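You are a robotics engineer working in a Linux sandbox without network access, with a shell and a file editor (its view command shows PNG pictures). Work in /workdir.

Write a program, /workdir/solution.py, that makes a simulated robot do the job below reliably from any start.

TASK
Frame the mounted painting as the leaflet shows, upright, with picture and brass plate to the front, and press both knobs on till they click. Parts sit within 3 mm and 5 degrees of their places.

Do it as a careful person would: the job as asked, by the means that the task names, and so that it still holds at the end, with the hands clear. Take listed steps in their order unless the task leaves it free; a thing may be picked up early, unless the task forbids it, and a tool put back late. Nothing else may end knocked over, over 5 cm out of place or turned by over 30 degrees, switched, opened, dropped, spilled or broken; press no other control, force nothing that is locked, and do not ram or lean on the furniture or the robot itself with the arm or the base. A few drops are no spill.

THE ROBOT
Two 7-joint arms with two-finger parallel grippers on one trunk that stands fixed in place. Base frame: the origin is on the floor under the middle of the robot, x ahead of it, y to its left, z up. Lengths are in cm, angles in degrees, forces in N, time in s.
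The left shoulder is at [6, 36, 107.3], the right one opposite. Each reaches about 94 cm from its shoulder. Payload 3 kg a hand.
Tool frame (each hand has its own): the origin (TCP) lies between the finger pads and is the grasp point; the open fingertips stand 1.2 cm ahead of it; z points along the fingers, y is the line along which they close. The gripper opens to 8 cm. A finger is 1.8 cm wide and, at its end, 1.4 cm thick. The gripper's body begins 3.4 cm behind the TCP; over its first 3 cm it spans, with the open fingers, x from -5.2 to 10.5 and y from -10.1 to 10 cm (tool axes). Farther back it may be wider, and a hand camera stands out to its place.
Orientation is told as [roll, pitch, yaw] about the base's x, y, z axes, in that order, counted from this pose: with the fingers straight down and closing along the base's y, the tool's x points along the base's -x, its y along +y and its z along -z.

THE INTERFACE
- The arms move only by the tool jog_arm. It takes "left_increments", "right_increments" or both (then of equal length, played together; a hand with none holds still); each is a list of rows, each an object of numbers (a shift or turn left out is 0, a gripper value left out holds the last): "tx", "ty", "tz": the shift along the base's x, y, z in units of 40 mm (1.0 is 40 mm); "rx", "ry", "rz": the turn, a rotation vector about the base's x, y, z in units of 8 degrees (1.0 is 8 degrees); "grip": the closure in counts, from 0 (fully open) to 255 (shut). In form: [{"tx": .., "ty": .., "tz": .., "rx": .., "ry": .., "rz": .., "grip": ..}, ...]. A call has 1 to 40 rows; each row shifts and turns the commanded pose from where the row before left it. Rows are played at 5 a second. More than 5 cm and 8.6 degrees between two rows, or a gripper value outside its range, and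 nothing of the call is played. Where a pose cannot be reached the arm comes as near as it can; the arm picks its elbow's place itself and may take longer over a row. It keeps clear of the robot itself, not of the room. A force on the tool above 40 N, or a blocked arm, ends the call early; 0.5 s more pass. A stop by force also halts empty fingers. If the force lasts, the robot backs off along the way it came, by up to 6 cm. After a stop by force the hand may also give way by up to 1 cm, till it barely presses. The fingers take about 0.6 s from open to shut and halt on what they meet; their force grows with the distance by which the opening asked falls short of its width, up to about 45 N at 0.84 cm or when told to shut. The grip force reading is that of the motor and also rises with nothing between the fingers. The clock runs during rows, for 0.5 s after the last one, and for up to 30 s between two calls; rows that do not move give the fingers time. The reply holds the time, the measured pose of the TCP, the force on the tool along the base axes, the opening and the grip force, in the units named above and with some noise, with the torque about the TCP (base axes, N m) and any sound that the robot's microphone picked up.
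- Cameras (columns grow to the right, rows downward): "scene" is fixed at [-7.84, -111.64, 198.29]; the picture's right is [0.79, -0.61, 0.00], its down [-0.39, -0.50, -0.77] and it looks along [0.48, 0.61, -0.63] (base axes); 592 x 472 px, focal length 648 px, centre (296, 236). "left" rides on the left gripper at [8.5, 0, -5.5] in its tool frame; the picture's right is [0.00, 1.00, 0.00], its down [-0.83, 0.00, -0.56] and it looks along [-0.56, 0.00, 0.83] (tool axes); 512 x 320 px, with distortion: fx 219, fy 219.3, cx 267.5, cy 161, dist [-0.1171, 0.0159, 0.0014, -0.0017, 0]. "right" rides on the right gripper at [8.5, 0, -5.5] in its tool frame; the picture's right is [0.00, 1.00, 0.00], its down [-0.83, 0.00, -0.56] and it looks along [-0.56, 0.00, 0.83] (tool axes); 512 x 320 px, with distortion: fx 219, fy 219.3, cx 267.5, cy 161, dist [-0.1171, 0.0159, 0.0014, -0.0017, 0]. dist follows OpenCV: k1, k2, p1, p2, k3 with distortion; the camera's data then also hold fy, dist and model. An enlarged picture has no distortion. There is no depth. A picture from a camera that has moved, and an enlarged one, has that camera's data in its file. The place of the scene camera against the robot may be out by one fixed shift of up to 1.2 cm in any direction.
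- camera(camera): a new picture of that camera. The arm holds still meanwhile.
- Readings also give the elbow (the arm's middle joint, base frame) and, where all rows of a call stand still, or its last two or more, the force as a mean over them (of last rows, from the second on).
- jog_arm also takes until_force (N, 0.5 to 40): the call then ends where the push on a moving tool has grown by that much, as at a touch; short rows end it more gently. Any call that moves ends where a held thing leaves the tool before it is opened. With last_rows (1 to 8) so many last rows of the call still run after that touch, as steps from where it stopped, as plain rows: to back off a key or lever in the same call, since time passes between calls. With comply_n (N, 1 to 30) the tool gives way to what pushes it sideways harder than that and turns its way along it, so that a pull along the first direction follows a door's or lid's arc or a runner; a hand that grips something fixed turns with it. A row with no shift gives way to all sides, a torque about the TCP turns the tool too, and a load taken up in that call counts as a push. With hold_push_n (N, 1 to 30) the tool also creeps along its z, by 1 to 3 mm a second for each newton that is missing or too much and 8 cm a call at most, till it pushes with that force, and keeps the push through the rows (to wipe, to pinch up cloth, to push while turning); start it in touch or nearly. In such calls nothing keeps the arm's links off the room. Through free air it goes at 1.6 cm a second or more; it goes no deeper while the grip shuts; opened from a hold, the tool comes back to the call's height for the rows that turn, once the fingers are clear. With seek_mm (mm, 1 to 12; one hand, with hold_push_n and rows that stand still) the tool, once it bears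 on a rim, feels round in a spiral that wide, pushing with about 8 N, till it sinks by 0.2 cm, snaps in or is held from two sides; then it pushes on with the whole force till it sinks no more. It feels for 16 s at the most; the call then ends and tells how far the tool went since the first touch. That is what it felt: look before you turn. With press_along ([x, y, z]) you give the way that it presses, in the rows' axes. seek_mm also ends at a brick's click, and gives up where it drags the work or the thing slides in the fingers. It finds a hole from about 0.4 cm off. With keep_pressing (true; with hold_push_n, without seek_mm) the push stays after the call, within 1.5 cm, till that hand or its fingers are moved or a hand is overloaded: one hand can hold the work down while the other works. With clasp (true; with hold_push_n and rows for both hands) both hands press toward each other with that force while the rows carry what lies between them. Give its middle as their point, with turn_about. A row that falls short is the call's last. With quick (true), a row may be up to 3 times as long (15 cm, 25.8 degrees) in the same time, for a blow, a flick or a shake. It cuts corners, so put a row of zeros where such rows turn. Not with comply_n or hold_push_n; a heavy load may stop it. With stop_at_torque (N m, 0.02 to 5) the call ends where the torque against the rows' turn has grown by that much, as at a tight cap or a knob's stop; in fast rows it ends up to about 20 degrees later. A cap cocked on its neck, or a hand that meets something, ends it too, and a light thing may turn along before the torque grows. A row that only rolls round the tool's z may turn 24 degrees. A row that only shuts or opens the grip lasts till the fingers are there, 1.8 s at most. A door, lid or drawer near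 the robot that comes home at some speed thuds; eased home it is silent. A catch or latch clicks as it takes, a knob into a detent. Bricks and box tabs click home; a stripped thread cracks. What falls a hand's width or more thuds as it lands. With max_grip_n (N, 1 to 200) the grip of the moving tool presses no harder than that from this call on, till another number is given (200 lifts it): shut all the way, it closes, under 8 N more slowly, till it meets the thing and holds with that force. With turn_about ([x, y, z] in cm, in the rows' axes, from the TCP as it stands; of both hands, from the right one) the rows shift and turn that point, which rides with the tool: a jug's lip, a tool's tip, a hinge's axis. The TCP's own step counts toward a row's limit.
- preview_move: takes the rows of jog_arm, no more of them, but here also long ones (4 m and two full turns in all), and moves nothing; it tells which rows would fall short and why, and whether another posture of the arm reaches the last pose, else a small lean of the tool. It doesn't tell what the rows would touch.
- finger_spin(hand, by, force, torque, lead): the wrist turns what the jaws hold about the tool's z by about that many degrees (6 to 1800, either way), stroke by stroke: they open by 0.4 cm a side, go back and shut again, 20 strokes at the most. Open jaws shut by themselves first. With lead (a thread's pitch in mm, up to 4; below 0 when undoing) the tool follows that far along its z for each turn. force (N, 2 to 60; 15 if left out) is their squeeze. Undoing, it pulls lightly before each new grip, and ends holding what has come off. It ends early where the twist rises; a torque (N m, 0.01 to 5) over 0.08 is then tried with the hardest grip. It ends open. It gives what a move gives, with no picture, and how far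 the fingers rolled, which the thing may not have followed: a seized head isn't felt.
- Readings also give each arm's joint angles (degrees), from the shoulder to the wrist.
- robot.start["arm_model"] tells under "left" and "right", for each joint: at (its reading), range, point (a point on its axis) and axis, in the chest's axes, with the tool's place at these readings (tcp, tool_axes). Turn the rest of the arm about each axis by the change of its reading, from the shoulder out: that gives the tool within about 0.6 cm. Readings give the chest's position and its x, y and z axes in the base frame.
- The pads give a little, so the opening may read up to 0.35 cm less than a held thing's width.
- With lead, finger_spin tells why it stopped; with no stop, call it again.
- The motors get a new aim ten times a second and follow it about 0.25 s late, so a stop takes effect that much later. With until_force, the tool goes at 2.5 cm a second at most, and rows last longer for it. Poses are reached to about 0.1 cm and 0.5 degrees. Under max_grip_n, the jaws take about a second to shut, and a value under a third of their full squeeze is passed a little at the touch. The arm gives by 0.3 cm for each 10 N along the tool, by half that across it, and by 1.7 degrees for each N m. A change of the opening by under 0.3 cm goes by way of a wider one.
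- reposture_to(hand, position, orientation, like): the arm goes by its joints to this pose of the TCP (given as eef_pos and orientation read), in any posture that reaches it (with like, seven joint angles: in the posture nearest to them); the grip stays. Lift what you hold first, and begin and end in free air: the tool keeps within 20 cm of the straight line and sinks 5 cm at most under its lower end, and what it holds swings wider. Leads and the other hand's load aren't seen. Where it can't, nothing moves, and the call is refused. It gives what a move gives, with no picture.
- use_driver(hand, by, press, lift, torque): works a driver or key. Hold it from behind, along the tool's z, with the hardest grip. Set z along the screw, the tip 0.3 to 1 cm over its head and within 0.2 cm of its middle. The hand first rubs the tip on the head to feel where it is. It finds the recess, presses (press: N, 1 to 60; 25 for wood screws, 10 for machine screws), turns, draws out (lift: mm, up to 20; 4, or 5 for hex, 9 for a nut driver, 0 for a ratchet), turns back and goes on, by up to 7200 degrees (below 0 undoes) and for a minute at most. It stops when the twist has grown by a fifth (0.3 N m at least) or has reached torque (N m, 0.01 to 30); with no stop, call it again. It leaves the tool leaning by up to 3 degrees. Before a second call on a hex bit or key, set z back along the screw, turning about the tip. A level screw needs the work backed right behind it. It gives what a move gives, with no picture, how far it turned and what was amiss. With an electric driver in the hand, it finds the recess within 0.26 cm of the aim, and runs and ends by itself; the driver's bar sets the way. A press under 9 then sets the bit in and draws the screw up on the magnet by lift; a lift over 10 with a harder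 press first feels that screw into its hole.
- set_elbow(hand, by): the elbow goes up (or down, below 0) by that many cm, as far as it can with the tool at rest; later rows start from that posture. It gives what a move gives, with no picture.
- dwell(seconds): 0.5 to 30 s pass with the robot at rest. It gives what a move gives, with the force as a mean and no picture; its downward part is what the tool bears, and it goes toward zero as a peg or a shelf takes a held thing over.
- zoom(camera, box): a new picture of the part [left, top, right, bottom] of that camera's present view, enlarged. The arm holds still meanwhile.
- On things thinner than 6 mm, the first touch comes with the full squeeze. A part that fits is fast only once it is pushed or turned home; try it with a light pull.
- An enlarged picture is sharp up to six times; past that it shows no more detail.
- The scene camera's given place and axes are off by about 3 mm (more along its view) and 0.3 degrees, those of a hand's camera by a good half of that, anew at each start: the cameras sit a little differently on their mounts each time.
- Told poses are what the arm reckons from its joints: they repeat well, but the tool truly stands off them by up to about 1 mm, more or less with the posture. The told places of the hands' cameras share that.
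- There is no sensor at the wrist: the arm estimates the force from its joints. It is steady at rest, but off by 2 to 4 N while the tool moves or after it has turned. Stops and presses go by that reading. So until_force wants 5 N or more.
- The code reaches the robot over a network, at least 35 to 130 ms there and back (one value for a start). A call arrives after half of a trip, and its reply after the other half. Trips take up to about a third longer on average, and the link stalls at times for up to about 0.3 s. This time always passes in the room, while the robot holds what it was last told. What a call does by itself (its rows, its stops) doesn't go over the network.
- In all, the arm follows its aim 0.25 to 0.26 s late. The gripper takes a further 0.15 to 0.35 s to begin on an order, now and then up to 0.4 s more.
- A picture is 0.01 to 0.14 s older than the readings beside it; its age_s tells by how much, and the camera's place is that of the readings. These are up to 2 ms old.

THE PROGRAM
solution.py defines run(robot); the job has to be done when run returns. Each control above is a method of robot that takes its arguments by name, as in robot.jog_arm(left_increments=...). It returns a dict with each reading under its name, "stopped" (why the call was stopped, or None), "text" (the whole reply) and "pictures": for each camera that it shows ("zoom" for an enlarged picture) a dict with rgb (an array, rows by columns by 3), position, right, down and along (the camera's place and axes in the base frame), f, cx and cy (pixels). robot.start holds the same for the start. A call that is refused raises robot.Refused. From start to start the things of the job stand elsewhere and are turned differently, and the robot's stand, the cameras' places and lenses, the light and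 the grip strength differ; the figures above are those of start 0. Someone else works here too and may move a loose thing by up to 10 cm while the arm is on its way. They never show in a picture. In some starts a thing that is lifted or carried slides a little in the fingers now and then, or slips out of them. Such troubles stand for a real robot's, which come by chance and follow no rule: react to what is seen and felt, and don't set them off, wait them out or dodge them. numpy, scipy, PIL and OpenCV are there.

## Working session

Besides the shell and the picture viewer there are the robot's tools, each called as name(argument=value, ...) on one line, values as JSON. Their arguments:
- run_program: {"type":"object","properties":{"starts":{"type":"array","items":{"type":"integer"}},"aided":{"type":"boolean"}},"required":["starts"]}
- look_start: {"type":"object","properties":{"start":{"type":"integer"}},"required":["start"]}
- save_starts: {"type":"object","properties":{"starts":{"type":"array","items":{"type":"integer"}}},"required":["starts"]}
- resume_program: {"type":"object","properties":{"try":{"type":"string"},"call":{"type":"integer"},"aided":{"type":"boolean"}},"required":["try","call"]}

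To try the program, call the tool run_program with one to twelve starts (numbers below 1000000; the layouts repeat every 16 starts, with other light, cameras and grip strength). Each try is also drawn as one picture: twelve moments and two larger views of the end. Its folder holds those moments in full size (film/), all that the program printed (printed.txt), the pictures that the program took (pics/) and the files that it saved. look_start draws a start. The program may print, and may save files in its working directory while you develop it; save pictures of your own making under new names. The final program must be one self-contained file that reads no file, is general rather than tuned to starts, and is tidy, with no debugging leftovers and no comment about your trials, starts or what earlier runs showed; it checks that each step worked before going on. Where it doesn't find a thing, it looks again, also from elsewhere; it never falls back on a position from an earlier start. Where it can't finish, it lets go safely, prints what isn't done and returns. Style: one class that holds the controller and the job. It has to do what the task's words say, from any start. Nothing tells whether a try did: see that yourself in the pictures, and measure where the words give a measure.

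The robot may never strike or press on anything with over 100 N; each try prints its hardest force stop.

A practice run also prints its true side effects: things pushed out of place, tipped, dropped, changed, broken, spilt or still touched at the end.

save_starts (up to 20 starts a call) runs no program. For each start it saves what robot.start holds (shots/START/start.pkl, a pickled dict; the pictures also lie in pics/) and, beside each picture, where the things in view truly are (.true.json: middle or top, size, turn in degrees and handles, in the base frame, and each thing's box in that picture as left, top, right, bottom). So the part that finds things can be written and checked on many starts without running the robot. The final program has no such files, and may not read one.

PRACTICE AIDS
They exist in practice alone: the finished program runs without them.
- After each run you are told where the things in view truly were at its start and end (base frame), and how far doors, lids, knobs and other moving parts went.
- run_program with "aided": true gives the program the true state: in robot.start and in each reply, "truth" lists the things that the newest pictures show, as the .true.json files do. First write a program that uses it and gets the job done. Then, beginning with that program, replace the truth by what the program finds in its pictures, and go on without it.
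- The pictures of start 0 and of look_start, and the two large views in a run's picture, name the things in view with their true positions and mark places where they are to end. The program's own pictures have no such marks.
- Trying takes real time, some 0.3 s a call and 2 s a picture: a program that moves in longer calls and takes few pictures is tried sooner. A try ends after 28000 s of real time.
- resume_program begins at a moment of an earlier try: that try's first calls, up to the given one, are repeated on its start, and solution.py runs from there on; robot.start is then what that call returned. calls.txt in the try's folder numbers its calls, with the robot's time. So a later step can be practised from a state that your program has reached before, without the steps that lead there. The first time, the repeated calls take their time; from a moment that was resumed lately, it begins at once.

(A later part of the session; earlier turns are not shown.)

```bash
cd /workdir/dev; sed -n 1,445p ctl.py
```

```text
# ---------------------------------------------------------------- grasps

def top_grasp(height, yaw, lean=0.0):
    """The tool from above in a part's axes; at yaw +-90 the fingers close along the part's x."""
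    return shift(0, 0, height) @ turn(X, lean) @ turn(Z, yaw) @ DOWN


def seating_grasps(kind):
    """Grasps with which a part can be put in its place, each with a penalty."""
    if kind == "knob":
        return [(top_grasp(1.55, yaw), 0.0) for yaw in range(0, 360, 30)]
    if kind == "rail":
        return [(top_grasp(1.5, yaw), 0.0) for yaw in (90, -90)]
    if kind == "post":
        return [(top_grasp(POST_HEIGHT - 0.8, yaw, lean), abs(lean) / 8) for yaw in (90, -90) for lean in (0, 12, -12)]
    holds = ((2.25 if kind == "mount" else 2.7, 0, 0.0), (1.9, 0, 1.5), (1.9, 12, 3.0), (1.9, -12, 3.0))
    return [(shift(0, y, 0) @ top_grasp(SHEET_HEIGHT - depth, yaw, lean), penalty + abs(y) / 4)
            for y in (0, 3, -3) for yaw in (90, -90) for depth, lean, penalty in holds]


def leaning_grasps(kind):
    """Grasps on a standing knob or a flat rail that keep the hand off what stands beside it."""
    if kind == "knob":
        return [(top_grasp(1.8, yaw) @ turn(Y, lean), 2.0) for yaw in range(0, 360, 30) for lean in (25, -25)]
    if kind == "rail":
        return [(shift(0, y, 0) @ top_grasp(1.7, yaw, lean), 1.5 + abs(y) / 4 + abs(lean) / 20)
                for y in (0, 4, -4) for yaw in (90, -90) for lean in (0, 20, -20)]
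    return []


def side_grasps(kind):
    """Grasps that leave the top of a part free for the other hand."""
    if kind == "post":
        return [(shift(0, 0, z) @ turn(Z, face) @ top_grasp(0, yaw, 90 + lean)
                 @ shift(0, 0, -abs(lean) / 75 if face % 180 else -0.45), abs(z - 8.5) / 4 + abs(lean) / 25)
                for z in (1.5, 3.5, 5.5, 7, 8.5, 10.5, 12.5) for face in (0, 90, 180, 270)
                for yaw in (90, -90) for lean in (0, 15, -15, 30, -30)]
    if kind == "rail":
        return [(shift(0, y, RAIL_HEIGHT / 2) @ turn(Y, face) @ top_grasp(0.8, yaw), 0.0)
                for y in (7.8, -7.8) for face in (90, -90) for yaw in (90, -90)]
    if kind in GROOVE_X:
        return [(shift(0, side * (SHEET_WIDTH / 2 - 1.4), 0) @ top_grasp(z, yaw, -side * lean), abs(z - 9) / 8)
                for side in (1, -1) for z in (6, 9, 12, 15) for yaw in (90, -90) for lean in (30, 45, 60, 75, 90)]
    return []


def knob_grasps(knob, yaws, ways):
    """Grasps on a knob however it rests. ways: how far off and above its middle, lean, roll and penalty."""
    return [(inverse(knob.pose) @ placed(*middle_of(knob), yaw) @ shift(off, 0, above) @ turn(Y, lean)
             @ turn(Z, roll) @ DOWN, penalty) for yaw in yaws for off, above, lean, roll, penalty in ways]


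def tumbling_grasps(knob):
    """Leaning grasps on a fallen knob, such that leaning the other way turns its head up."""
    head = knob.pose[:3, 2]
    yaws = range(0, 360, 30) if head[2] < -0.85 else [np.degrees(np.arctan2(head[1], head[0]))]
    return knob_grasps(knob, yaws, [(0.5, 0.76, 24, 180, 0), (0.55, 0.85, 48, 0, 0)])


def rescuing_grasps(knob):
    """Grasps that only serve to bring a knob from a tight place to where there is room."""
    head = knob.pose[:3, 2]
    yaws = np.degrees(np.arctan2(head[1], head[0])) + (np.arange(0, 360, 15) if abs(head[2]) > 0.85 else np.array(
        [side + off for side in range(0, 360, 90) for off in (0, 12, -12)]))
    ways = ((0, 0.5, 0, 6), (0.2, 0.7, 25, 8), (0.35, 0.7, 45, 9), (0.3, 0.6, 65, 10), (0.65, 0.65, 45, 12), (0.65, 0.6, 65, 13))
    return [(grasp, penalty + 5 * abs(grasp[2, 1])) for roll in (0, 180)
            for grasp, penalty in knob_grasps(knob, yaws, [(*way[:3], roll, way[3]) for way in ways])]


def knob_attitudes(pose, grasp):
    """Ways to tip a held knob for putting it down: best so that it stands, else so that it lies."""
    tipped = [pose @ grasp @ turn(Y, angle) @ inverse(grasp) for angle in (0, 24, -24, 48, -48, 72, -72)]
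    return sorted([pose for pose in tipped if (pose @ grasp)[2, 2] < -0.6],
                  key=lambda pose: round(-pose[2, 2] if pose[2, 2] > STANDS else abs(pose[2, 2]), 2))[:4]


def approaches(kind):
    """How the open fingers may come to a part: twist, tilt, spare opening, and the risk in that."""
    if kind in GROOVE_X:
        return [(0, tilt, 3.0 if tilt < 24 else 4.0 if tilt < 36 else 4.6, tilt / 12) for tilt in range(0, 43, 6)]
    twists, tilts = (0,) if kind == "knob" else (0, 12, -12), (0,) if kind == "rail" else (0, 10, -10)
    return [(twist, tilt, spare, abs(twist) / 8 + abs(tilt) / 4 + 0.8 * (spare < 2))
            for twist in twists for tilt in tilts for spare in (1.0, 2.0)]


def sliding_way(start, end, lag=1.0):
    """Poses that take a sheet with its block across the table: it turns, slides face first and turns again.

    Raised a little in its slot, the sheet doesn't rock the block. As the block lags, it goes too far and back.
    """
    step, spin = difference(start, end)
    swing, far = 0.0, step
    if np.linalg.norm(step) > 0.8:
        swing = (np.degrees(np.arctan2(step[1], step[0])) - yaw_of(start) - spin[2] / 2 + 90) % 180 - 90 + spin[2] / 2
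        far = step + lag * unit(step)
    way = [start @ turn(Z, share * swing) for share in (0, 0.5, 1)]
    way += [shift(offset) @ way[-1] for offset in (step / 2, far, step)] + [end]
    return [shift(0, 0, 0.6) @ pose for pose in way] + [end]


def grasp_width(kind, grasp):
    return 2.2 if kind == "knob" else 2 * float(np.abs(grasp[:3, 1]) @ SHAPES[kind].boxes[0][1])


def pinched(kind, grasp):
    """The grasp after the flat pads have squared and centred the part."""
    axis = unit(grasp[:3, 1] * [1, 1, 0]) if kind == "knob" and abs(grasp[2, 1]) < 0.9 else np.round(grasp[:3, 1])
    exact = shift(grasp[:3, 3] - axis * (axis @ (grasp[:3, 3] - SHAPES[kind].boxes[0][0][:3, 3])))
    exact[:3, :3] = Rotation.align_vectors([axis], [grasp[:3, 1]])[0].as_matrix() @ grasp[:3, :3]
    return squared(exact)


def leaving_room(kind, grasps, others):
    """Those of the grasps beside which a second hand can take the part with one of the others."""
    def hand(grasp):
        return moved(grasp, PALM + finger_boxes(grasp_width(kind, grasp) + 2.5))

    if not others:
        return []
    second = np.array([stacked(hand(other))[0] for other, _ in others])
    halves = stacked(hand(others[0][0]))[1]
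    return [(grasp, penalty) for grasp, penalty in grasps if clearance(second, halves, hand(grasp)).max() > 2.0]


REST = {hand: placed(46, 40 * SIDE[hand], 120) @ DOWN for hand in HANDS}
JOINT_LEVER = np.radians([75, 75, 45, 55, 25, 35, 15])
ON_TABLE = np.array([0.5, 0.5, 0, 0, 0, 4])
FALLEN = np.array([0.5, 0.5, 0.05, 5, 5, 15])
PROPPED = np.array([0.5, 0.5, 0.5, 5, 5, 4])
IN_SLOT = np.array([0.5, 0.5, 0, 0, 1, 4])
BETWEEN_PADS = np.array([0.5, 0.01, 0.5, 0.03, 4, 0.03])
IN_SOCKET = np.array([0.03, 0.03, 0, 2, 0.2, 1.5])
MOVABLE = ("post", "rail", "knob", *GROOVE_X)
STANDING = np.array([0.2, 0.2, 0.05, 0.1, 0.1, 1])
SEATED = np.array([0.03, 0.03, 0.5, 0.1, 0.1, 0.1])
PUSH = {"post": 22, "rail": 14, "knob": 32}
STANDS = 0.88
ARM_SLACK = 0.12


class Framer:
    """Controls the robot and does the job. A step that goes wrong raises RuntimeError."""

    def __init__(self, robot):
        self.robot, self.reading = robot, robot.start
        self.chain = {hand: arm_chain(robot.start, hand) for hand in HANDS}
        self.lens = {hand: robot.start["pictures"][hand] for hand in HANDS}
        self.mount = {hand: camera_mount(robot.start, hand) for hand in HANDS}
        self.table_low, self.table_high = np.array([54.0, -95, 70]), np.array([125.0, 43, 75])
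        self.table_tint = {}
        self.parts, self.unknown, self.site = [], [], None
        self.bound, self.facing = {}, {}
        self.random = np.random.default_rng(0)
        self.clicked, self.variety, self.trouble, self.faults = False, 0.0, None, []

    # ------------------------------------------------------------ state

    def send(self, control, **arguments):
        reply = getattr(self.robot, control)(**arguments)
        if "left_eef_pos" in reply:
            self.reading = reply
            self.clicked |= bool(re.search("heard:.*(snap|click)", reply["text"]))
            for part in self.parts:
                if part.holder:
                    part.pose = self.tool(part.holder) @ part.in_hand
        return reply

    def tool(self, hand):
        return tool_pose(self.reading[f"{hand}_eef_pos"], self.reading[f"{hand}_orientation"])

    def angles(self, hand):
        return np.array(self.reading[f"{hand}_joint angles"])

    def opening(self, hand):
        return self.reading[f"{hand}_grip_width"]

    def load(self, hand):
        return next((part for part in self.parts if part.holder == hand), None)

    def held(self):
        return [part for part in self.parts if part.holder]

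    def all_of(self, *kinds):
        return [part for part in self.parts if part.kind in kinds]

    def but(self, group):
        return [part for part in self.parts if not any(part is member for member in group)]

    @property
    def plinth(self):
        return self.all_of("plinth")[0]

    @property
    def frame(self):
        return [self.plinth] + [part for part in self.parts if part.seat is not None]

    def hand_boxes(self, hand, opening=None, loaded=True):
        """The boxes of a hand, and of what it holds, in the tool's axes."""
        boxes = PALM + finger_boxes(self.opening(hand) if opening is None else opening)
        part = self.load(hand)
        return boxes + moved(part.in_hand, SHAPES[part.kind].boxes) if part and loaded else boxes

    def whole_arm(self, hand, angles=None, opening=None):
        angles = self.angles(hand) if angles is None else angles
        poses, halves = arm_boxes(self.chain[hand], angles, self.hand_boxes(hand, opening, loaded=False))
        return list(zip(poses[0], halves))

    def obstacles(self, hand, ignore=(), other_arm=True):
        parts = [part for part in self.but(ignore) if part.holder != hand]
        fixed = [box(self.table_low, self.table_high), SHOULDER[OTHER[hand]]] + TRUNK + self.unknown
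        return fixed + boxes_of(parts) + (self.whole_arm(OTHER[hand]) if other_arm else [])

    def check_loads(self):
        for hand in HANDS:
            part = self.load(hand)
            if part and self.opening(hand) < 0.2 * part.width:
                part.holder, self.parts = None, self.but([part])
                self.set_opening(hand, 2)
                raise RuntimeError(f"the {part.kind} slipped out of the {hand} hand")

    # ------------------------------------------------------------ planning

    def plans(self, hand, routes, carried, obstacles, penalty=0.0, margin=0.15, most=120):
        """Some of the routes (lists of tool poses) that the arm can follow freely, the cheapest first."""
        routes = np.array(routes)
        if not len(routes):
            return []
        penalty = self.random.uniform(0, self.variety, len(routes)) + penalty
        flange = routes[:, :, :3, 3] - FLANGE * routes[:, :, :3, 2] - self.chain[hand].points[0]
        along = (flange * routes[:, :, :3, 2]).sum(-1)
        across = np.sqrt(np.maximum((flange ** 2).sum(-1) - along ** 2, 0))
        index = np.nonzero(np.hypot(along, across - WRIST_OFFSET).max(1) < ARM_LENGTH)[0]
        index = index[np.argsort(penalty[index], kind="stable")]
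        free = []
        for first in range(0, len(index), most):
            batch = index[first:first + most]
            room = box_clearance(routes[batch].reshape(-1, 4, 4), carried, obstacles)
            free += list(batch[room.reshape(len(batch), -1).min(1) > margin])
            if len(free) >= most or free and first + most >= len(index):
                found, free = self.follow(hand, routes, free, carried, obstacles, penalty, margin), []
                if found:
                    return found
        return []

    def follow(self, hand, routes, index, carried, obstacles, penalty, margin):
        """Works out the arm's postures along the chosen routes, and keeps those in which it is free."""
        chain = self.chain[hand]
        seeds = [self.angles(hand)] + [np.r_[EASY_POSTURE[:6], roll] for roll in (-140, -45, 50)]
        angles, index, steps = np.tile(seeds, (len(index), 1)), np.repeat(index, len(seeds)), []
        for k in range(routes.shape[1]):
            angles, reached = solve_postures(chain, routes[index, k], angles, *((12, 0.0) if k else ()))
            index, angles, steps = index[reached], angles[reached], [s[reached] for s in steps + [angles]]
            if not len(index):
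                return []
        steps = np.stack(steps, 1)
        poses, halves = arm_boxes(chain, steps.reshape(-1, 7), carried)
        links = len(chain.links)
        room = np.minimum(clearance(poses[:, :links], halves[:links], obstacles) - 0.5,
                          clearance(poses[:, links:links + len(PALM)], halves[links:links + len(PALM)], obstacles))
        room = room.reshape(len(index), -1).min(1)
        travel = np.abs(steps[:, -1] - self.angles(hand)).max(1) / 300
        cost = penalty[index] + posture_cost(chain, steps).max(1) + 1.2 * np.maximum(1.5 - room, 0) + travel
        found = {}
        for i in np.argsort(cost):
            if room[i] > margin:
                found.setdefault(index[i], SimpleNamespace(hand=hand, index=index[i], route=routes[index[i]],
                                                           angles=steps[i], cost=cost[i]))
        return list(found.values())

    def joint_path(self, hand, goal, berth):
        """Postures up to the goal, joined by free straight lines that keep a berth from the other arm; or None."""
        chain, start = self.chain[hand], self.angles(hand)
        carried, obstacles, part = self.hand_boxes(hand), self.obstacles(hand, other_arm=False), self.load(hand)
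        other_arm, wanted = self.whole_arm(OTHER[hand]), np.array([1.8, berth])

        def room(angles):
            poses, halves = arm_boxes(chain, angles, carried)
            least = clearance(poses, halves, obstacles, 3.0)
            if part:
                least = np.minimum(least, poses[:, -len(SHAPES[part.kind].boxes), 0, 3] - self.table_low[0])
            return np.c_[least, clearance(poses, halves, other_arm, berth + 1)]

        ends = np.minimum(room(np.array([start, goal])), wanted + 0.2) - 0.15

        def advance(a, b):
            """How far the arm gets on the straight line from posture a to b, and whether it arrives."""
            line = np.linspace(a, b, int(np.abs(b - a) @ JOINT_LEVER / 2.5) + 2)
            need = np.minimum(*(least + np.outer(np.abs(line - end) @ JOINT_LEVER, (0.04, 0.012 * berth))
                                for least, end in zip(ends, (start, goal))))
            blocked = np.nonzero((room(line) < np.minimum(need, wanted)).any(1))[0]
            return (line[max(blocked[0] - 2, 0)], False) if len(blocked) else (b, True)

        def grow(tree, target):
            branch = min(tree, key=lambda branch: np.linalg.norm((branch[-1] - target) * JOINT_LEVER))
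            reached, arrived = advance(branch[-1], target)
            tree.append(branch + [reached])
            return arrived

        if advance(start, goal)[1]:
            return [goal]
        tools = forward(chain, [start, goal])[:, 6] @ chain.tool
        lifts = np.array([shift(x, y * SIDE[hand], z) for x, y in ((0, 0), (-6, 0), (0, 15)) for z in (8, 16, 24, 0)])
        raised = solve_postures(chain, (lifts @ tools[:, None]).reshape(-1, 4, 4),
                                np.repeat([start, goal], len(lifts), 0), 15, 0.0)[0].reshape(2, -1, 7)
        trees = [[start]], [[goal]]
        for k in range(500):
            this, pick = k % 2, k // 2
            if pick < len(lifts):
                target = raised[this, pick]
            else:
                share, (a, b) = self.random.uniform(), self.random.integers(len(lifts), size=2)
                target = raised[0, a] * share + raised[1, b] * (1 - share)
                target += self.random.normal(0, [7, 7, 7, 7, 14, 14, 20]) * (1 + k / 150)
            grow(trees[this], np.clip(target, chain.limits[:, 0] + 9, chain.limits[:, 1] - 9))
            if grow(trees[1 - this], trees[this][-1][-1]):
                corners, path = trees[0][-1] + trees[1][-1][-2::-1], [start]
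                while len(corners) > 1:
                    corners = corners[next((i for i in range(len(corners) - 1, 1, -1) if advance(corners[0], corners[i])[1]), 1):]
                    path.append(corners[0])
                return path[1:]
        return None

    # ------------------------------------------------------------ moving

    def travel(self, hand, goal):
        """Brings an arm through free air into a posture, by another way if the robot halts it on the first."""
        for berth in (6, 10, 2):
            path = self.joint_path(hand, goal, berth) if np.abs(goal - self.angles(hand)).max() > 1 else []
            if path is not None and all(self.swing(hand, a, b) for a, b in zip([self.angles(hand)] + path, path)):
                return
        raise RuntimeError(f"the {hand} arm finds no free way")

    def swing(self, hand, start, end):
        """Moves an arm along a straight line of postures, and tells whether it got to the end."""
        chain = self.chain[hand]
        pieces = int((np.abs(end - start) / [40, 30, 40, 40, 60, 50, 90]).max()) + 1
        for angles in np.linspace(start, end, pieces + 1)[1:]:
            way = forward(chain, np.linspace(self.angles(hand), angles, 5)[1:])[:, 6] @ chain.tool
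            turns = Rotation.from_matrix((way[-1] @ inverse(DOWN))[:3, :3]).as_euler("xyz", degrees=True)
            try:
                reply = self.send("reposture_to", hand=hand, position=way[-1][:3, 3].tolist(),
                                  orientation=turns.tolist(), like=angles.tolist())
            except self.robot.Refused:
                reply = self.glide(hand, *way)
            self.check_loads()
            if reply["stopped"]:
                raise RuntimeError(f"the {hand} arm was stopped on its way")
            if distance(self.tool(hand), way[-1])[0] > 1.0:
                return False
        return True

    def glide(self, hand, *poses, step=2.0, hold=0, **options):
        """Moves the tool along straight lines through the poses."""
        rows, here = [], self.tool(hand)
        for pose in poses:
            offset, spin = difference(here, pose)
            count = int(max(np.linalg.norm(offset) / step, np.linalg.norm(spin) / min(3 * step, 7))) + 1
            values = np.r_[offset / 4, spin / 8] / count
            rows += [dict(zip(("tx", "ty", "tz", "rx", "ry", "rz"), values.tolist()))] * count
            here = pose
        rows += [{"tx": 0.0}] * hold
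        for first in range(0, len(rows), 40):
            reply = self.send("jog_arm", **{f"{hand}_increments": rows[first:first + 40]}, **options)
            if reply["stopped"]:
                break
        self.check_loads()
        return reply

    def nudge(self, hand, offset, **options):
        return self.glide(hand, shift(np.array(offset, float)) @ self.tool(hand), **options)

    def set_opening(self, hand, width):
        if width == 0 or abs(width - self.opening(hand)) > 0.3:
            self.send("jog_arm", **{f"{hand}_increments": [{"grip": int(round(255 * (1 - min(width, 8) / 8)))}]})

    def settle(self, hand, goal, tip, tolerance=0.03):
        """Moves the tool to the goal and, sinking a little, works off the joints' play at a point in its axes."""
        self.glide(hand, goal, step=1.0, hold=1)
        if distance(self.tool(hand), goal)[1] > 0.45:
            self.glide(hand, goal, hold=1)
        for k in range(7):
            miss = (apply(goal, tip) - apply(self.tool(hand), tip)) * [1, 1, 0]
            if k and np.abs(miss).max() < tolerance:
                break
            self.nudge(hand, 0.7 * miss - (0.04 if k else 0.15) * Z, hold=1)

    def rest(self, hand):
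        if self.load(hand) is None and distance(self.tool(hand), REST[hand])[0] > 2:
            self.travel(hand, solve_postures(self.chain[hand], REST[hand][None], [np.r_[EASY_POSTURE[:6], 0]])[0][0])

    # ------------------------------------------------------------ looking

    def look_at(self, hand, points, toward, reach, spread=20.0, subject=(), extra=()):
        """Brings a hand's camera where it sees the points from about the given direction."""
        centre, toward = points.mean(0), unit(np.array(toward, float))
        across = unit(np.cross(toward, X if abs(toward[0]) < 0.7 else Z))
        blocking = boxes_of([p for p in self.but(subject) if p.kind != "pane"]) + self.whole_arm(OTHER[hand])
        poses, penalty = [], []
        for off, around in [(0, 0)] + list(itertools.product((spread / 2, spread), range(0, 360, 60))):
            way = apply(turn(toward, around) @ turn(across, off), toward)
            for scale in (1.0, 1.25):
                eye = shift(centre + way * reach * scale)
                sideways = unit(np.cross(way, np.cross(across, way)))
                eye[:3, :3] = np.c_[sideways, np.cross(-way, sideways), -way]
                unseen = hidden(eye[:3, 3], points, blocking).mean()
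                for roll in range(0, 360, 30):
                    camera = eye @ turn(Z, roll) @ turn(X, -11)
                    local = apply(inverse(camera), points)
                    spot = local[:, :2] / np.maximum(local[:, 2:], 0.1)
                    outside = ((np.abs(spot[:, 0]) > 1.1) | (spot[:, 1] < -0.72) | (spot[:, 1] > 0.25)).mean()
                    poses.append(camera @ inverse(self.mount[hand]))
                    penalty.append(off / spread + 3 * (scale - 1) + 6 * unseen + 4 * outside + self.random.uniform(0, 0.3))
        found = self.plans(hand, np.array(poses)[:, None], self.hand_boxes(hand, 8), self.obstacles(hand) + list(extra),
                           penalty, margin=2.0, most=150)
        if not found:
            if spread > 50:
                raise RuntimeError(f"the {hand} camera finds no place to look from")
            return self.look_at(hand, points, toward, 1.1 * reach, spread + 16, subject, extra)
        postures = [plan.angles[0] for plan in found]
        gap = clearance(*arm_boxes(self.chain[hand], postures, self.hand_boxes(hand)), self.whole_arm(OTHER[hand]), 10.0)
        self.travel(hand, postures[np.argmin([plan.cost for plan in found] - 0.35 * gap)])
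        self.set_opening(hand, 8)

    def photo(self, hand, points=None, border=1.0):
        """An enlarged picture of the points, or of all that the hand's camera sees."""
        lens = self.lens[hand]
        size = np.array(lens["rgb"].shape[1::-1], float)
        low, high = np.zeros(2), size
        if points is not None:
            local = apply(inverse(self.tool(hand) @ self.mount[hand]), points)
            local[:, 2] = np.maximum(local[:, 2], 0.6 * np.linalg.norm(local[:, :2], axis=1))
            matrix = np.array([[lens["f"], 0, lens["cx"]], [0, lens["f"], lens["cy"]], [0, 0, 1]])
            pixels = cv2.projectPoints(local, np.zeros(3), np.zeros(3), matrix, np.array(lens["dist"], float))[0][:, 0]
            pad = border * lens["f"] / local[:, 2:]
            low, high = np.clip((pixels - pad).min(0), 0, size), np.clip((pixels + pad).max(0), 0, size)
            half = np.maximum((high - low) / 2, size / 12)
            middle = np.clip((low + high) / 2, half, size - half)
            low, high = middle - half, middle + half
        reply = self.send("zoom", camera=hand, box=np.r_[low, high].round().astype(int).tolist())
        robot = moved(self.tool(hand), finger_boxes(self.opening(hand)) + PALM[:2]) + self.whole_arm(OTHER[hand])
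        return make_view(hand, reply["pictures"]["zoom"], self.tool(hand) @ self.mount[hand], robot)

    def measure(self, views, bodies, view_slack=0.0, **options):
```

```bash
cd /workdir/dev; sed -n 630,1068p ctl.py
```

```text
    # ------------------------------------------------------------ taking and giving

    def close_on(self, hand, part, grasp):
        """Shuts the fingers on a part and tells whether they hold something of its width."""
        self.set_opening(hand, 0)
        width = grasp_width(part.kind, grasp)
        return max(0.3 * width, width - 0.45) < self.opening(hand) < width + 0.25

    def take_hold(self, hand, part):
        part.holder, part.width = hand, self.opening(hand)
        part.in_hand = inverse(pinched(part.kind, inverse(part.pose) @ self.tool(hand)))
        part.pose = self.tool(hand) @ part.in_hand

    def pick_route(self, hand, part, grasp, twist, tilt):
        """The tool's poses up to where the fingers shut, and those that follow.

        Fingers that come twisted or tilted against a part square it as they shut. A sheet beyond
        the reach of an upright hand is hooked by its top edge and leaned over, block and all.
        """
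        square = part.pose @ grasp
        if not part.block:
            spin = turn(Z, twist) @ turn(np.cross(square[:3, 1], Z), tilt)
            tool = shift(0, 0, 0.02 * abs(tilt)) @ about(square[:3, 3], spin) @ square
            return [tool @ shift(0, 0, -6.5), tool @ shift(0, 0, -3.2), tool], [shift(0, 0, 5) @ tool]
        near = np.sign(part.pose[:3, 0] @ (self.chain[hand].points[0] - part.pose[:3, 3]))
        coming = []
        for share in (0, 0.5, 1):
            pose = part.pose @ about((3 * near, 0, -SLOT_FLOOR), turn(Y, near * share * 0.55 * tilt))
            skew = (1 - share) * tilt
            centring = np.tan(np.radians(near * skew)) * (SHEET_HEIGHT + 1.2 - grasp[2, 3]) / 2
            coming.append(pose @ about(SHEET_HEIGHT * Z, turn(Y, near * skew)) @ shift(centring) @ grasp)
        way = sliding_way(pose, self.bound[part.kind]) if part.kind in self.bound else [pose]
        going = [pose @ grasp for pose in way + [way[-1] @ shift(0, 0, 4.5)]]
        return [coming[0] @ shift(0, 0, -back) for back in (6.4, 3.2)] + coming, going

    def pick_plan(self, part, choices, extra=(), ignore=()):
        """The best way to take a part, or None. choices: for each hand, its grasps with their penalties."""
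        found = []
        for hand, grasps in choices.items():
            obstacles = self.obstacles(hand, list(ignore) + ([part] if part.block else []), other_arm=False) + list(extra)
            alike = {}
            for grasp, penalty in grasps:
                if abs((part.pose @ grasp)[2, 1]) < 0.2 and (part.pose @ grasp)[2, 2] < 0.05:
                    for twist, tilt, spare, risk in approaches(part.kind)[:1 if part.kind in self.bound else None]:
                        opening = round(grasp_width(part.kind, grasp), 1) + spare
                        alike.setdefault(opening, []).append(((grasp, twist, tilt), penalty + risk))
            for opening, options in alike.items():
                routes = [sum(self.pick_route(hand, part, *option[0]), [])[::-1] for option in options]
                for plan in self.plans(hand, routes, self.hand_boxes(hand, opening), obstacles,
                                       [option[1] for option in options])[:1]:
                    plan.approach, plan.opening = options[plan.index][0], opening
                    found.append(plan)
        return min(found, key=lambda plan: plan.cost, default=None)

    def make_way(self, part, choices, waiting=()):
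        """A plan for taking a part; what would be in the arm's way is first moved aside."""
        plan = self.pick_plan(part, choices)
        movable = [other for other in self.loose() if other.kind in MOVABLE and not any(other is p for p in (part, *waiting))]
        free = self.pick_plan(part, choices, ignore=[member for other in movable for member in self.group_of(other)])
        if free and (plan is None or plan.cost > free.cost + (8 if part.kind == "knob" else 2.5)):
            swept = [b for angles in free.angles for b in self.whole_arm(free.hand, angles, free.opening)]
            for other in movable:
                if box_clearance([np.eye(4)], boxes_of(self.group_of(other)), swept)[0] < 1.0:
                    if other.block:
                        self.slide_aside(other, swept + self.frame_room())
                    else:
                        self.park(other, swept, (part, *waiting))
            plan = self.pick_plan(part, choices)
        return plan

    def grip(self, part, plan):
        """Shuts the fingers on a part on the table or in its block; returns the pose that lifts it."""
        if plan is None:
            raise RuntimeError(f"no hand can get at the {part.kind}")
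        hand, grasp, block = plan.hand, plan.approach[0], part.block
        self.rest(OTHER[hand])
        self.set_opening(hand, plan.opening)
        self.travel(hand, plan.angles[-1])
        expected = part.pose
        self.refind(part, [self.photo(hand, corners_of(boxes_of(self.group_of(part))), 2.5)])
        if part.kind == "knob":
            head, before = part.pose[:3, 2], expected[:3, 2]
            swing = np.degrees(np.arctan2(np.cross(before, head)[2], before[:2] @ head[:2])) * (abs(before[2]) < 0.85)
            if head @ before > 0.85:
                part.pose = placed(*middle_of(part), swing) @ shift(-apply(expected, KNOB_HEIGHT / 2 * Z)) @ expected
        if distance(part.pose, expected)[1] > 31:
            part.examined = False
            raise RuntimeError(f"the {part.kind} doesn't lie as it seemed to")
        coming, going = self.pick_route(hand, part, *plan.approach)
        self.glide(hand, coming[0])
        blocked = self.glide(hand, *coming[1:3], step=0.5, until_force=9)["stopped"] or not self.still_there(part, hand)
        if not blocked and plan.approach[2] and block:
            blocked = self.glide(hand, *coming[3:], step=0.5, until_force=9)["stopped"]
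        if blocked or not self.close_on(hand, part, grasp):
            self.set_opening(hand, plan.opening)
            self.glide(hand, *[pose for pose in coming[2::-1] if pose[2, 3] > self.tool(hand)[2, 3] - 1], step=0.8)
            part.examined = False
            raise RuntimeError(f"the fingers missed the {part.kind}")
        before, part.pose = part.pose, coming[-1] @ inverse(grasp)
        self.take_hold(hand, part)
        part.origin = part.pose
        if part.kind in self.bound:
            self.glide(hand, *going[:-1], step=0.8)
            block.pose = self.bound.pop(part.kind) @ inverse(before) @ block.pose
        return going[-1]

    def pick(self, part, plan):
        lifted = self.grip(part, plan)
        part.block = None
        self.glide(plan.hand, lifted, step=0.6)

    def let_go(self, hand, spare=1.6, back=5.0):
        part = self.load(hand)
        if part:
            part.holder = None
        self.set_opening(hand, self.opening(hand) + spare)
        self.glide(hand, self.tool(hand) @ shift(0, 0, -back))

    def hand_over(self, part, grasps):
        """Passes a held part to the other hand, which takes it with one of the grasps."""
        giver, taker = part.holder, OTHER[part.holder]
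        is_post = part.kind == "post"
        for _ in range(3):
            self.meet(part, grasps)
            facing = self.tool(giver)[:3, 1]
            facing = facing * np.sign(facing @ (self.chain[taker].points[0] - middle_of(part)))
            if is_post and abs(part.in_hand[1, 1]) < 0.7:
                facing = self.tool(giver)[:3, 2]
            points = corners_of(boxes_of([part]))
            self.look_at(taker, points, facing + 0.6 * Z + 0.3 * SIDE[taker] * Y, 28, 35, [part])
            if self.inspect_load(part, [self.photo(taker, points, 3.0)]):
                break
        else:
            raise RuntimeError(f"the {part.kind} can't be made out in the {giver} hand")
        if is_post:
            self.find_grooves(part, taker)
        opening = grasp_width(part.kind, grasps[0][0]) + 2.5
        found = self.taking_plans(part, [part.pose], grasps, opening, self.whole_arm(giver))
        if not found:
            self.rest(taker)
            self.meet(part, grasps)
            found = self.taking_plans(part, [part.pose], grasps, opening, self.whole_arm(giver))
        if not found:
            raise RuntimeError(f"the {taker} hand can't get at the {part.kind}")
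        grasp = grasps[found[0].index][0]
        self.set_opening(taker, opening)
        self.travel(taker, found[0].angles[-1])
        self.inspect_load(part, [self.photo(taker, corners_of(boxes_of([part])), 2.0)])
        goal = part.pose @ grasp
        self.glide(taker, goal @ shift(0, 0, -3.0))
        blocked = self.glide(taker, goal, step=0.5, until_force=9)["stopped"]
        if blocked or not self.close_on(taker, part, grasp):
            self.set_opening(taker, opening)
            self.glide(taker, goal @ shift(0, 0, -6))
            raise RuntimeError(f"the {taker} hand missed the {part.kind}")
        self.take_hold(taker, part)
        self.let_go(giver, 2.5)

    def taking_plans(self, part, poses, grasps, opening, extra=(), penalty=0.0):
        taker = OTHER[part.holder]
        routes = [[pose @ grasp @ shift(0, 0, -back) for back in (0, 3, 6.5)] for pose in poses for grasp, _ in grasps]
        penalty = (np.reshape(penalty, (-1, 1)) + [grasp[1] for grasp in grasps]).ravel()
        obstacles = self.obstacles(taker, [part], other_arm=False) + list(extra)
        return self.plans(taker, routes, self.hand_boxes(taker, opening), obstacles, penalty, most=200)

    def meet(self, part, grasps):
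        """Holds a part out over the table so that the other hand can take it."""
        giver, taker = part.holder, OTHER[part.holder]
        opening = grasp_width(part.kind, grasps[0][0]) + 2.5
        for count in (400, 1200):
            poses, penalty = [], []
            for _ in range(count):
                x, y, z = self.random.uniform((62, -16, 88), (76, 16, 114))
                lean, pitch, yaw = self.random.uniform((-10, -25, -40), (85, 25, 40))
                poses.append(placed(x, y, z, yaw) @ turn(X, -lean * SIDE[taker]) @ turn(Y, pitch)
                             @ turn(Z, 90 * self.random.integers(4)) @ inverse(SHAPES[part.kind].boxes[0][0]))
                penalty.append((z - 88) / 30 + max(0, 68 - x) / 8)
            tools = np.array(poses) @ inverse(part.in_hand)
            obstacles = self.obstacles(giver, other_arm=False)
            giving = self.plans(giver, np.stack([tools @ shift(0, 0, -5), tools], 1), self.hand_boxes(giver),
                                obstacles, penalty, margin=2.0, most=count // 2)[:60]
            taking = self.taking_plans(part, [poses[plan.index] for plan in giving], grasps, opening,
                                       penalty=[plan.cost for plan in giving]) if giving else []
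            for take in taking:
                give = giving[take.index // len(grasps)]
                arms = self.whole_arm(giver, give.angles[0], 5) + self.whole_arm(giver, give.angles[1])
                if clearance(*arm_boxes(self.chain[taker], take.angles, self.hand_boxes(taker, opening)), arms).min() > 1.2:
                    self.rest(taker)
                    self.travel(giver, give.angles[-1])
                    return
        raise RuntimeError(f"the hands find no way to pass the {part.kind}")

    # ------------------------------------------------------------ making room

    def free_grasps(self, part):
        """For each hand, the grasps with which a part can be moved about the table."""
        if part.pose[2, 2] > 0.7:
            grasps = seating_grasps(part.kind) + leaning_grasps(part.kind)
        else:
            grasps = tumbling_grasps(part) if part.kind == "knob" else side_grasps(part.kind)
        return dict.fromkeys(HANDS, grasps + (rescuing_grasps(part) if part.kind == "knob" else []))

    def frame_room(self):
        """The space that the finished frame takes, with room for the hands that work on it."""
        return moved(self.plinth.pose if self.plinth.home else self.site, [box((-5, -11, -2), (5, 11, 23))])

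    def slide_aside(self, sheet, keep_clear):
        """Slides a sheet with its block out of the given boxes if there is room; it is slid back when it is taken."""
        home, group = self.bound.get(sheet.kind, sheet.pose), self.group_of(sheet)
        boxes, others = moved(inverse(sheet.pose), boxes_of(group)), boxes_of(self.but(group)) + self.unknown
        moves = sorted(itertools.product(range(-90, 91, 10), range(-24, 25, 2)), key=lambda m: abs(m[0]) / 6 + abs(m[1]))
        for swing, length in moves:
            end = sheet.pose @ turn(Z, swing) @ shift(length)
            foot = corners_of(moved(end, boxes[1:]))[:, :2]
            if ((foot > self.table_low[:2] + 1) & (foot < self.table_high[:2] - 1)).all() \
                    and box_clearance([end], boxes, keep_clear)[0] > 2.0 \
                    and box_clearance(sliding_way(sheet.pose, end, 0.3), boxes, others).min() > 0.8:
                self.bound[sheet.kind] = end
                try:
                    plan = self.pick_plan(sheet, self.free_grasps(sheet))
                    if plan:
                        self.grip(sheet, plan)
                        self.let_go(plan.hand, 2.5, 6.5)
                        self.refind(sheet, [self.photo(plan.hand, corners_of(boxes_of(group)), 2.5)])
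                        return
                finally:
                    self.bound[sheet.kind] = home

    def free_places(self, part, attitude, keep_clear):
        """Poses outside the given boxes at which a part can be left, and a penalty for each."""
        if part.kind in GROOVE_X:
            slots = [block.pose @ placed(0, 0, SLOT_FLOOR, yaw) for block in self.loose() if block.kind == "block"
                     for yaw in (0, 180)]
            return np.reshape(slots, (-1, 4, 4)), np.zeros(len(slots))
        boxes = SHAPES[part.kind].boxes
        centre = (attitude @ boxes[0][0])[:3, 3]
        lying = shift(-centre[0], -centre[1], self.table_high[2] - corners_of(moved(attitude, boxes))[:, 2].min()) @ attitude
        spots = np.array(list(itertools.product(range(58, 86, 2), range(-72, 40, 2), (0, 20, -20, 45, -45, 90, -90))))
        poses = np.array([placed(x, y, 0, yaw) for x, y, yaw in spots]) @ lying
        corners = corners_of(boxes) @ poses[:, :3, :3].transpose(0, 2, 1) + poses[:, None, :3, 3]
        brink = np.minimum(corners[..., :2] - self.table_low[:2], self.table_high[:2] - corners[..., :2]).min((1, 2))
        room = box_clearance(poses, boxes, boxes_of(self.but([part])) + self.unknown + self.frame_room() + keep_clear)
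        penalty = np.linalg.norm(spots[:, :2] - centre[:2], axis=1) / 25 + np.abs(spots[:, 2]) / 120
        penalty += np.maximum(4 - room, 0) / 2 + np.maximum((9 if part.kind == "knob" else 3) - brink, 0) / 3
        good = (brink > 2) & (room > 1)
        return poses[good], penalty[good]

    def parking_plan(self, part, hand, grasp, keep_clear):
        """How a hand that holds a part with the grasp can put it down, or None. A fallen knob is turned up."""
        found = part.origin if part.holder else part.pose
        carried = self.hand_boxes(hand, grasp_width(part.kind, grasp) + 1.6, loaded=False)
        obstacles = self.obstacles(hand, [part], other_arm=False)
        for attitude in knob_attitudes(found, grasp) if part.kind == "knob" else [levelled(found)]:
            poses, penalty = self.free_places(part, attitude, keep_clear)
            if part.kind == "knob" and attitude[2, 2] < STANDS:
                tumbles = [plan for tumble, _ in tumbling_grasps(new_part("knob", attitude))[:2] for plan in self.plans(
                    hand, (poses @ tumble)[:, None], carried, obstacles + self.frame_room(), penalty)]
                penalty = penalty + 8
                for plan in tumbles:
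                    penalty[plan.index] = min(penalty[plan.index], plan.cost)
            tools = poses @ grasp
            routes = np.stack([tools, tools @ shift(0, 0, -6.5), shift(0, 0, 5) @ tools], 1)
            plans = (self.plans(hand, routes, carried, obstacles + self.frame_room(), penalty)
                     or self.plans(hand, routes, carried, obstacles, penalty + 5))
            if plans:
                return plans[0]
        return None

    def carrying_plans(self, part, keep_clear):
        """The plans for taking a part after which it can be put down outside the given boxes, the best first."""
        options = []
        for hand, grasps in self.free_grasps(part).items():
            plan = self.pick_plan(part, {hand: grasps})
            parking = plan and self.parking_plan(part, hand, plan.approach[0], keep_clear)
            if parking:
                options.append((plan.cost + parking.cost, hand, plan))
        return [option[2] for option in sorted(options)]

    def park(self, part, keep_clear=(), waiting=()):
        """Moves a part to a free patch of the table outside the given boxes."""
        keep_clear, known = list(keep_clear), len(self.unknown)
        if part.holder is None:
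            found = self.carrying_plans(part, keep_clear)
            if not found:
                self.make_way(part, self.free_grasps(part), waiting)
                found = self.carrying_plans(part, keep_clear) or self.carrying_plans(part, boxes_of([part]))
            if not found and len(self.frame) > 1:
                self.turn_frame_away(part)
            self.pick(part, found[0] if found else None)
        hand, grasp = part.holder, inverse(part.in_hand)
        self.rest(OTHER[hand])
        for leeway in (1.1, 1.1, 1.8, 2.5, 3.5):
            plan = self.parking_plan(part, hand, grasp, keep_clear) or self.parking_plan(part, hand, grasp, [])
            if plan and self.set_down(part, plan, 1.1 if part.kind in GROOVE_X else leeway):
                break
        else:
            raise RuntimeError(f"there is no room for the {part.kind}")
        self.let_go(hand, back=6.5)
        part.pose = plan.route[0] @ inverse(grasp)
        if part.kind in GROOVE_X:
            part.block = min(self.all_of("block"), key=lambda block: distance(block.pose, part.pose)[0])
        self.refind(part, [self.photo(hand, corners_of(boxes_of([part])), 3.5)], 2.5)
        if len(self.unknown) > known:
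            raise RuntimeError("something lies where nothing was")

    def set_down(self, part, plan, leeway):
        """Lowers a held part onto the table, or a sheet into its slot, unless something is seen or felt there."""
        hand, goal = part.holder, plan.route[0]
        self.travel(hand, plan.angles[-1])
        taken = self.hand_boxes(hand, part.width + 1.6)
        clutter = [patch for patch in self.clutter([self.photo(hand)]) if box_clearance([goal], taken, [patch])[0] < 0.1]
        for aside in () if clutter else (0, 0.15, -0.15, 0.3, -0.3) if part.kind in GROOVE_X else (0,):
            if not self.glide(hand, shift(0, 0, 2.5) @ goal @ shift(0, aside, 0), step=0.5, until_force=9)["stopped"]:
                self.nudge(hand, -2.6 * Z, step=0.3, until_force=6)
            if self.tool(hand)[2, 3] < goal[2, 3] + leeway:
                return True
        self.unknown += clutter or moved(goal @ part.in_hand, SHAPES[part.kind].boxes)
        self.glide(hand, plan.route[-1])
        return False

    def lay_down(self, part):
        """Lowers a held part where it is till it rests on something, and lets it go."""
        hand = part.holder
        height = corners_of(boxes_of([part]))[:, 2].min() - self.table_high[2]
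        self.nudge(hand, -(height + 0.5) * Z, step=0.5, until_force=6)
        self.let_go(hand)

    def workplace(self):
        """Where the plinth is to stand: in reach of both hands and clear of the sheets."""
        height = self.plinth.pose[2, 3]
        places = [placed(x, y, height) for x in (62, 63, 64, 65) for y in range(-16, 2)]
        stands = boxes_of(self.all_of("block", "leaflet", *GROOVE_X))
        room = [box_clearance([between(self.plinth.pose, place, s) for s in np.linspace(0.3, 1, 8)],
                              SHAPES["plinth"].boxes, stands).min() for place in places]
        cost = [abs(p[0, 3] - 64) * 0.3 + abs(p[1, 3] + 6) * 0.3 + 2 * max(0, 2 - r) for p, r in zip(places, room)]
        return places[int(np.argmin(cost))]

    def place_plinth(self):
        """Clears the way, and slides the plinth to where both hands reach it."""
        plinth, place = self.plinth, self.site
        way = [b for s in np.linspace(0, 1, 9) for b in moved(between(plinth.pose, place, s), SHAPES["plinth"].boxes)]
        frame, gone = self.frame_room(), self.frame + self.all_of(*GROOVE_X)
        for part in [part for part in self.all_of("rail") + self.all_of("post") + self.all_of("knob") if part.seat is None]:
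            grasps = self.free_grasps(part) if part.kind == "post" else dict.fromkeys(HANDS, seating_grasps(part.kind))
            if (box_clearance([part.pose], SHAPES[part.kind].boxes, way)[0] < 0.8
                    or not self.pick_plan(part, grasps, way[-1:] if part.kind == "post" else frame, gone)):
                self.park(part, way)
        for _ in range(4):
            if distance(plinth.pose, place)[0] > 1.8 or distance(plinth.pose, place)[1] > 5:
                if len(self.frame) == 1:
                    self.drag(plinth, place, [(shift(x) @ turn(Z, yaw), abs(x) / 3) for x in (0, -1.5) for yaw in (0, 180)], 8)
                elif not any(self.slide_frame(between(plinth.pose, place, share), self.frame) for share in (1, 0.6, 0.3)):
                    raise RuntimeError("no hand can slide the frame back")
        plinth.home = True

    def turn_frame_away(self, part):
        """Slides the frame to where it lets a hand get at a part that has fallen behind it or onto the plinth."""
        if not self.pick_plan(part, self.free_grasps(part), ignore=self.frame):
            return
        start, riders = self.plinth.pose, [part] * bool(middle_of(part)[2] > self.plinth.pose[2, 3])
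        group = self.frame + riders
        boxes, others = moved(inverse(start), boxes_of(self.frame)), boxes_of(self.but(group)) + self.unknown
        moves = itertools.product((1, 5), range(-20, 21, 5), (0, 90, -90))
        for x, y, yaw in sorted(moves, key=lambda move: move[0] + abs(move[1]) + abs(move[2]) / 6):
            place = shift(x, y) @ start @ turn(Z, yaw)
            room = box_clearance([between(start, place, share) for share in np.linspace(0, 1, 12)], boxes, others)
            if room.min() > min(room[0] - 0.3, 0.8) and corners_of(moved(place, boxes))[:, 0].min() > self.table_low[0]:
                move_group(group, place @ inverse(start))
                found = self.carrying_plans(part, [])
                move_group(group, start @ inverse(place))
                if found and self.slide_frame(place, group):
                    raise RuntimeError(f"the frame stood in the way of the {part.kind}")

    def slide_frame(self, place, group):
        """Takes the frame from above and slides it to a place; tells whether a hand could do that."""
        way = [between(self.plinth.pose, place, share) @ inverse(self.plinth.pose) for share in np.linspace(1, 0, 7)]
        holds = [(bar, grasp, penalty) for bar in self.frame if bar.kind in BARS for grasp, penalty in seating_grasps(bar.kind)]
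        routes = [[way[0] @ bar.pose @ grasp @ shift(0, 0, -5)] + [motion @ bar.pose @ grasp for motion in way]
                  + [bar.pose @ grasp @ shift(0, 0, -5)] for bar, grasp, _ in holds]
        found = [plan for hand in HANDS for plan in self.plans(
            hand, routes, self.hand_boxes(hand, 6), self.obstacles(hand, group, other_arm=False), [hold[2] for hold in holds])
            if all(box_clearance([motion], boxes_of(group), self.whole_arm(hand, angles, 6))[0] > 0.3
                   for motion, angles in zip(way, plan.angles[1:]))]
        if not found:
            return False
        plan = min(found, key=lambda plan: plan.cost)
        hand, (bar, grasp, _) = plan.hand, holds[plan.index]
        self.rest(OTHER[hand])
        self.set_opening(hand, 6)
        self.travel(hand, plan.angles[-1])
        held = not self.glide(hand, plan.route[-2], step=0.5, until_force=7)["stopped"] and self.close_on(hand, bar, grasp)
        if held:
            start, self.plinth.home = self.tool(hand), False
            self.glide(hand, *plan.route[-3:0:-1], step=0.6)
            move_group(group, slid(self.plinth.pose, self.tool(hand) @ inverse(start)) @ inverse(self.plinth.pose))
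        self.let_go(hand, 6 - self.opening(hand))
        self.examine(self.plinth)
        if not held:
            raise RuntimeError("the fingers missed the frame")
        return True

    def drag(self, part, place, tips, opening):
        """Slides a flat part to a place under two fingertips. tips: frames on its top for them, with penalties."""
        presses, penalty = [], []
        for (tip, cost), lean in itertools.product(tips, (0, 12, -12, 24, -24, 36, -36)):
            press = tip @ turn(Y, lean) @ DOWN
            lowest = corners_of(moved(inverse(tip) @ press, finger_boxes(opening)))[:, 2].min()
            presses.append(tip @ shift(0, 0, -lowest) @ inverse(tip) @ press)
            penalty.append(cost + abs(lean) / 50)
        way = [between(part.pose, place, share) for share in np.linspace(0, 1, 5)]
        routes = [[shift(0, 0, 6) @ place @ press] + [pose @ press for pose in way[::-1]]
                  + [shift(0, 0, 7) @ part.pose @ press] for press in presses]
        found = [plan for hand in HANDS for plan in self.plans(
            hand, routes, self.hand_boxes(hand, opening), self.obstacles(hand, [part], other_arm=False), penalty, 0.1)]
        if not found:
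            raise RuntimeError(f"no hand can slide the {part.kind}")
        plan = min(found, key=lambda plan: plan.cost)
        hand, press = plan.hand, presses[plan.index]
        self.rest(OTHER[hand])
        self.set_opening(hand, opening)
        self.travel(hand, plan.angles[-1])
        self.refind(part, [self.photo(hand)])
        self.glide(hand, shift(0, 0, 7) @ part.pose @ press)
        blocked = self.glide(hand, shift(0, 0, 1) @ part.pose @ press, step=0.5, until_force=9)["stopped"]
        if blocked or not self.still_there(part, hand) \
                or not self.nudge(hand, -1.8 * Z, step=0.25, until_force=6)["stopped"]:
            self.nudge(hand, 6 * Z)
            raise RuntimeError(f"the fingers missed the {part.kind}")
        self.nudge(hand, (0, 0, 0), hold=4, hold_push_n=12, press_along=[0, 0, -1])
        start, touch = part.pose, inverse(part.pose) @ self.tool(hand)
        self.glide(hand, *[between(start, place, share) @ touch for share in (0.25, 0.5, 0.75, 1)], step=0.7,
                   hold_push_n=12, press_along=[0, 0, -1])
        part.pose = slid(start, self.tool(hand) @ inverse(start @ touch))
        self.nudge(hand, 7 * Z)
        self.refind(part, [self.photo(hand)], 2.5)

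    # ------------------------------------------------------------ putting together
```

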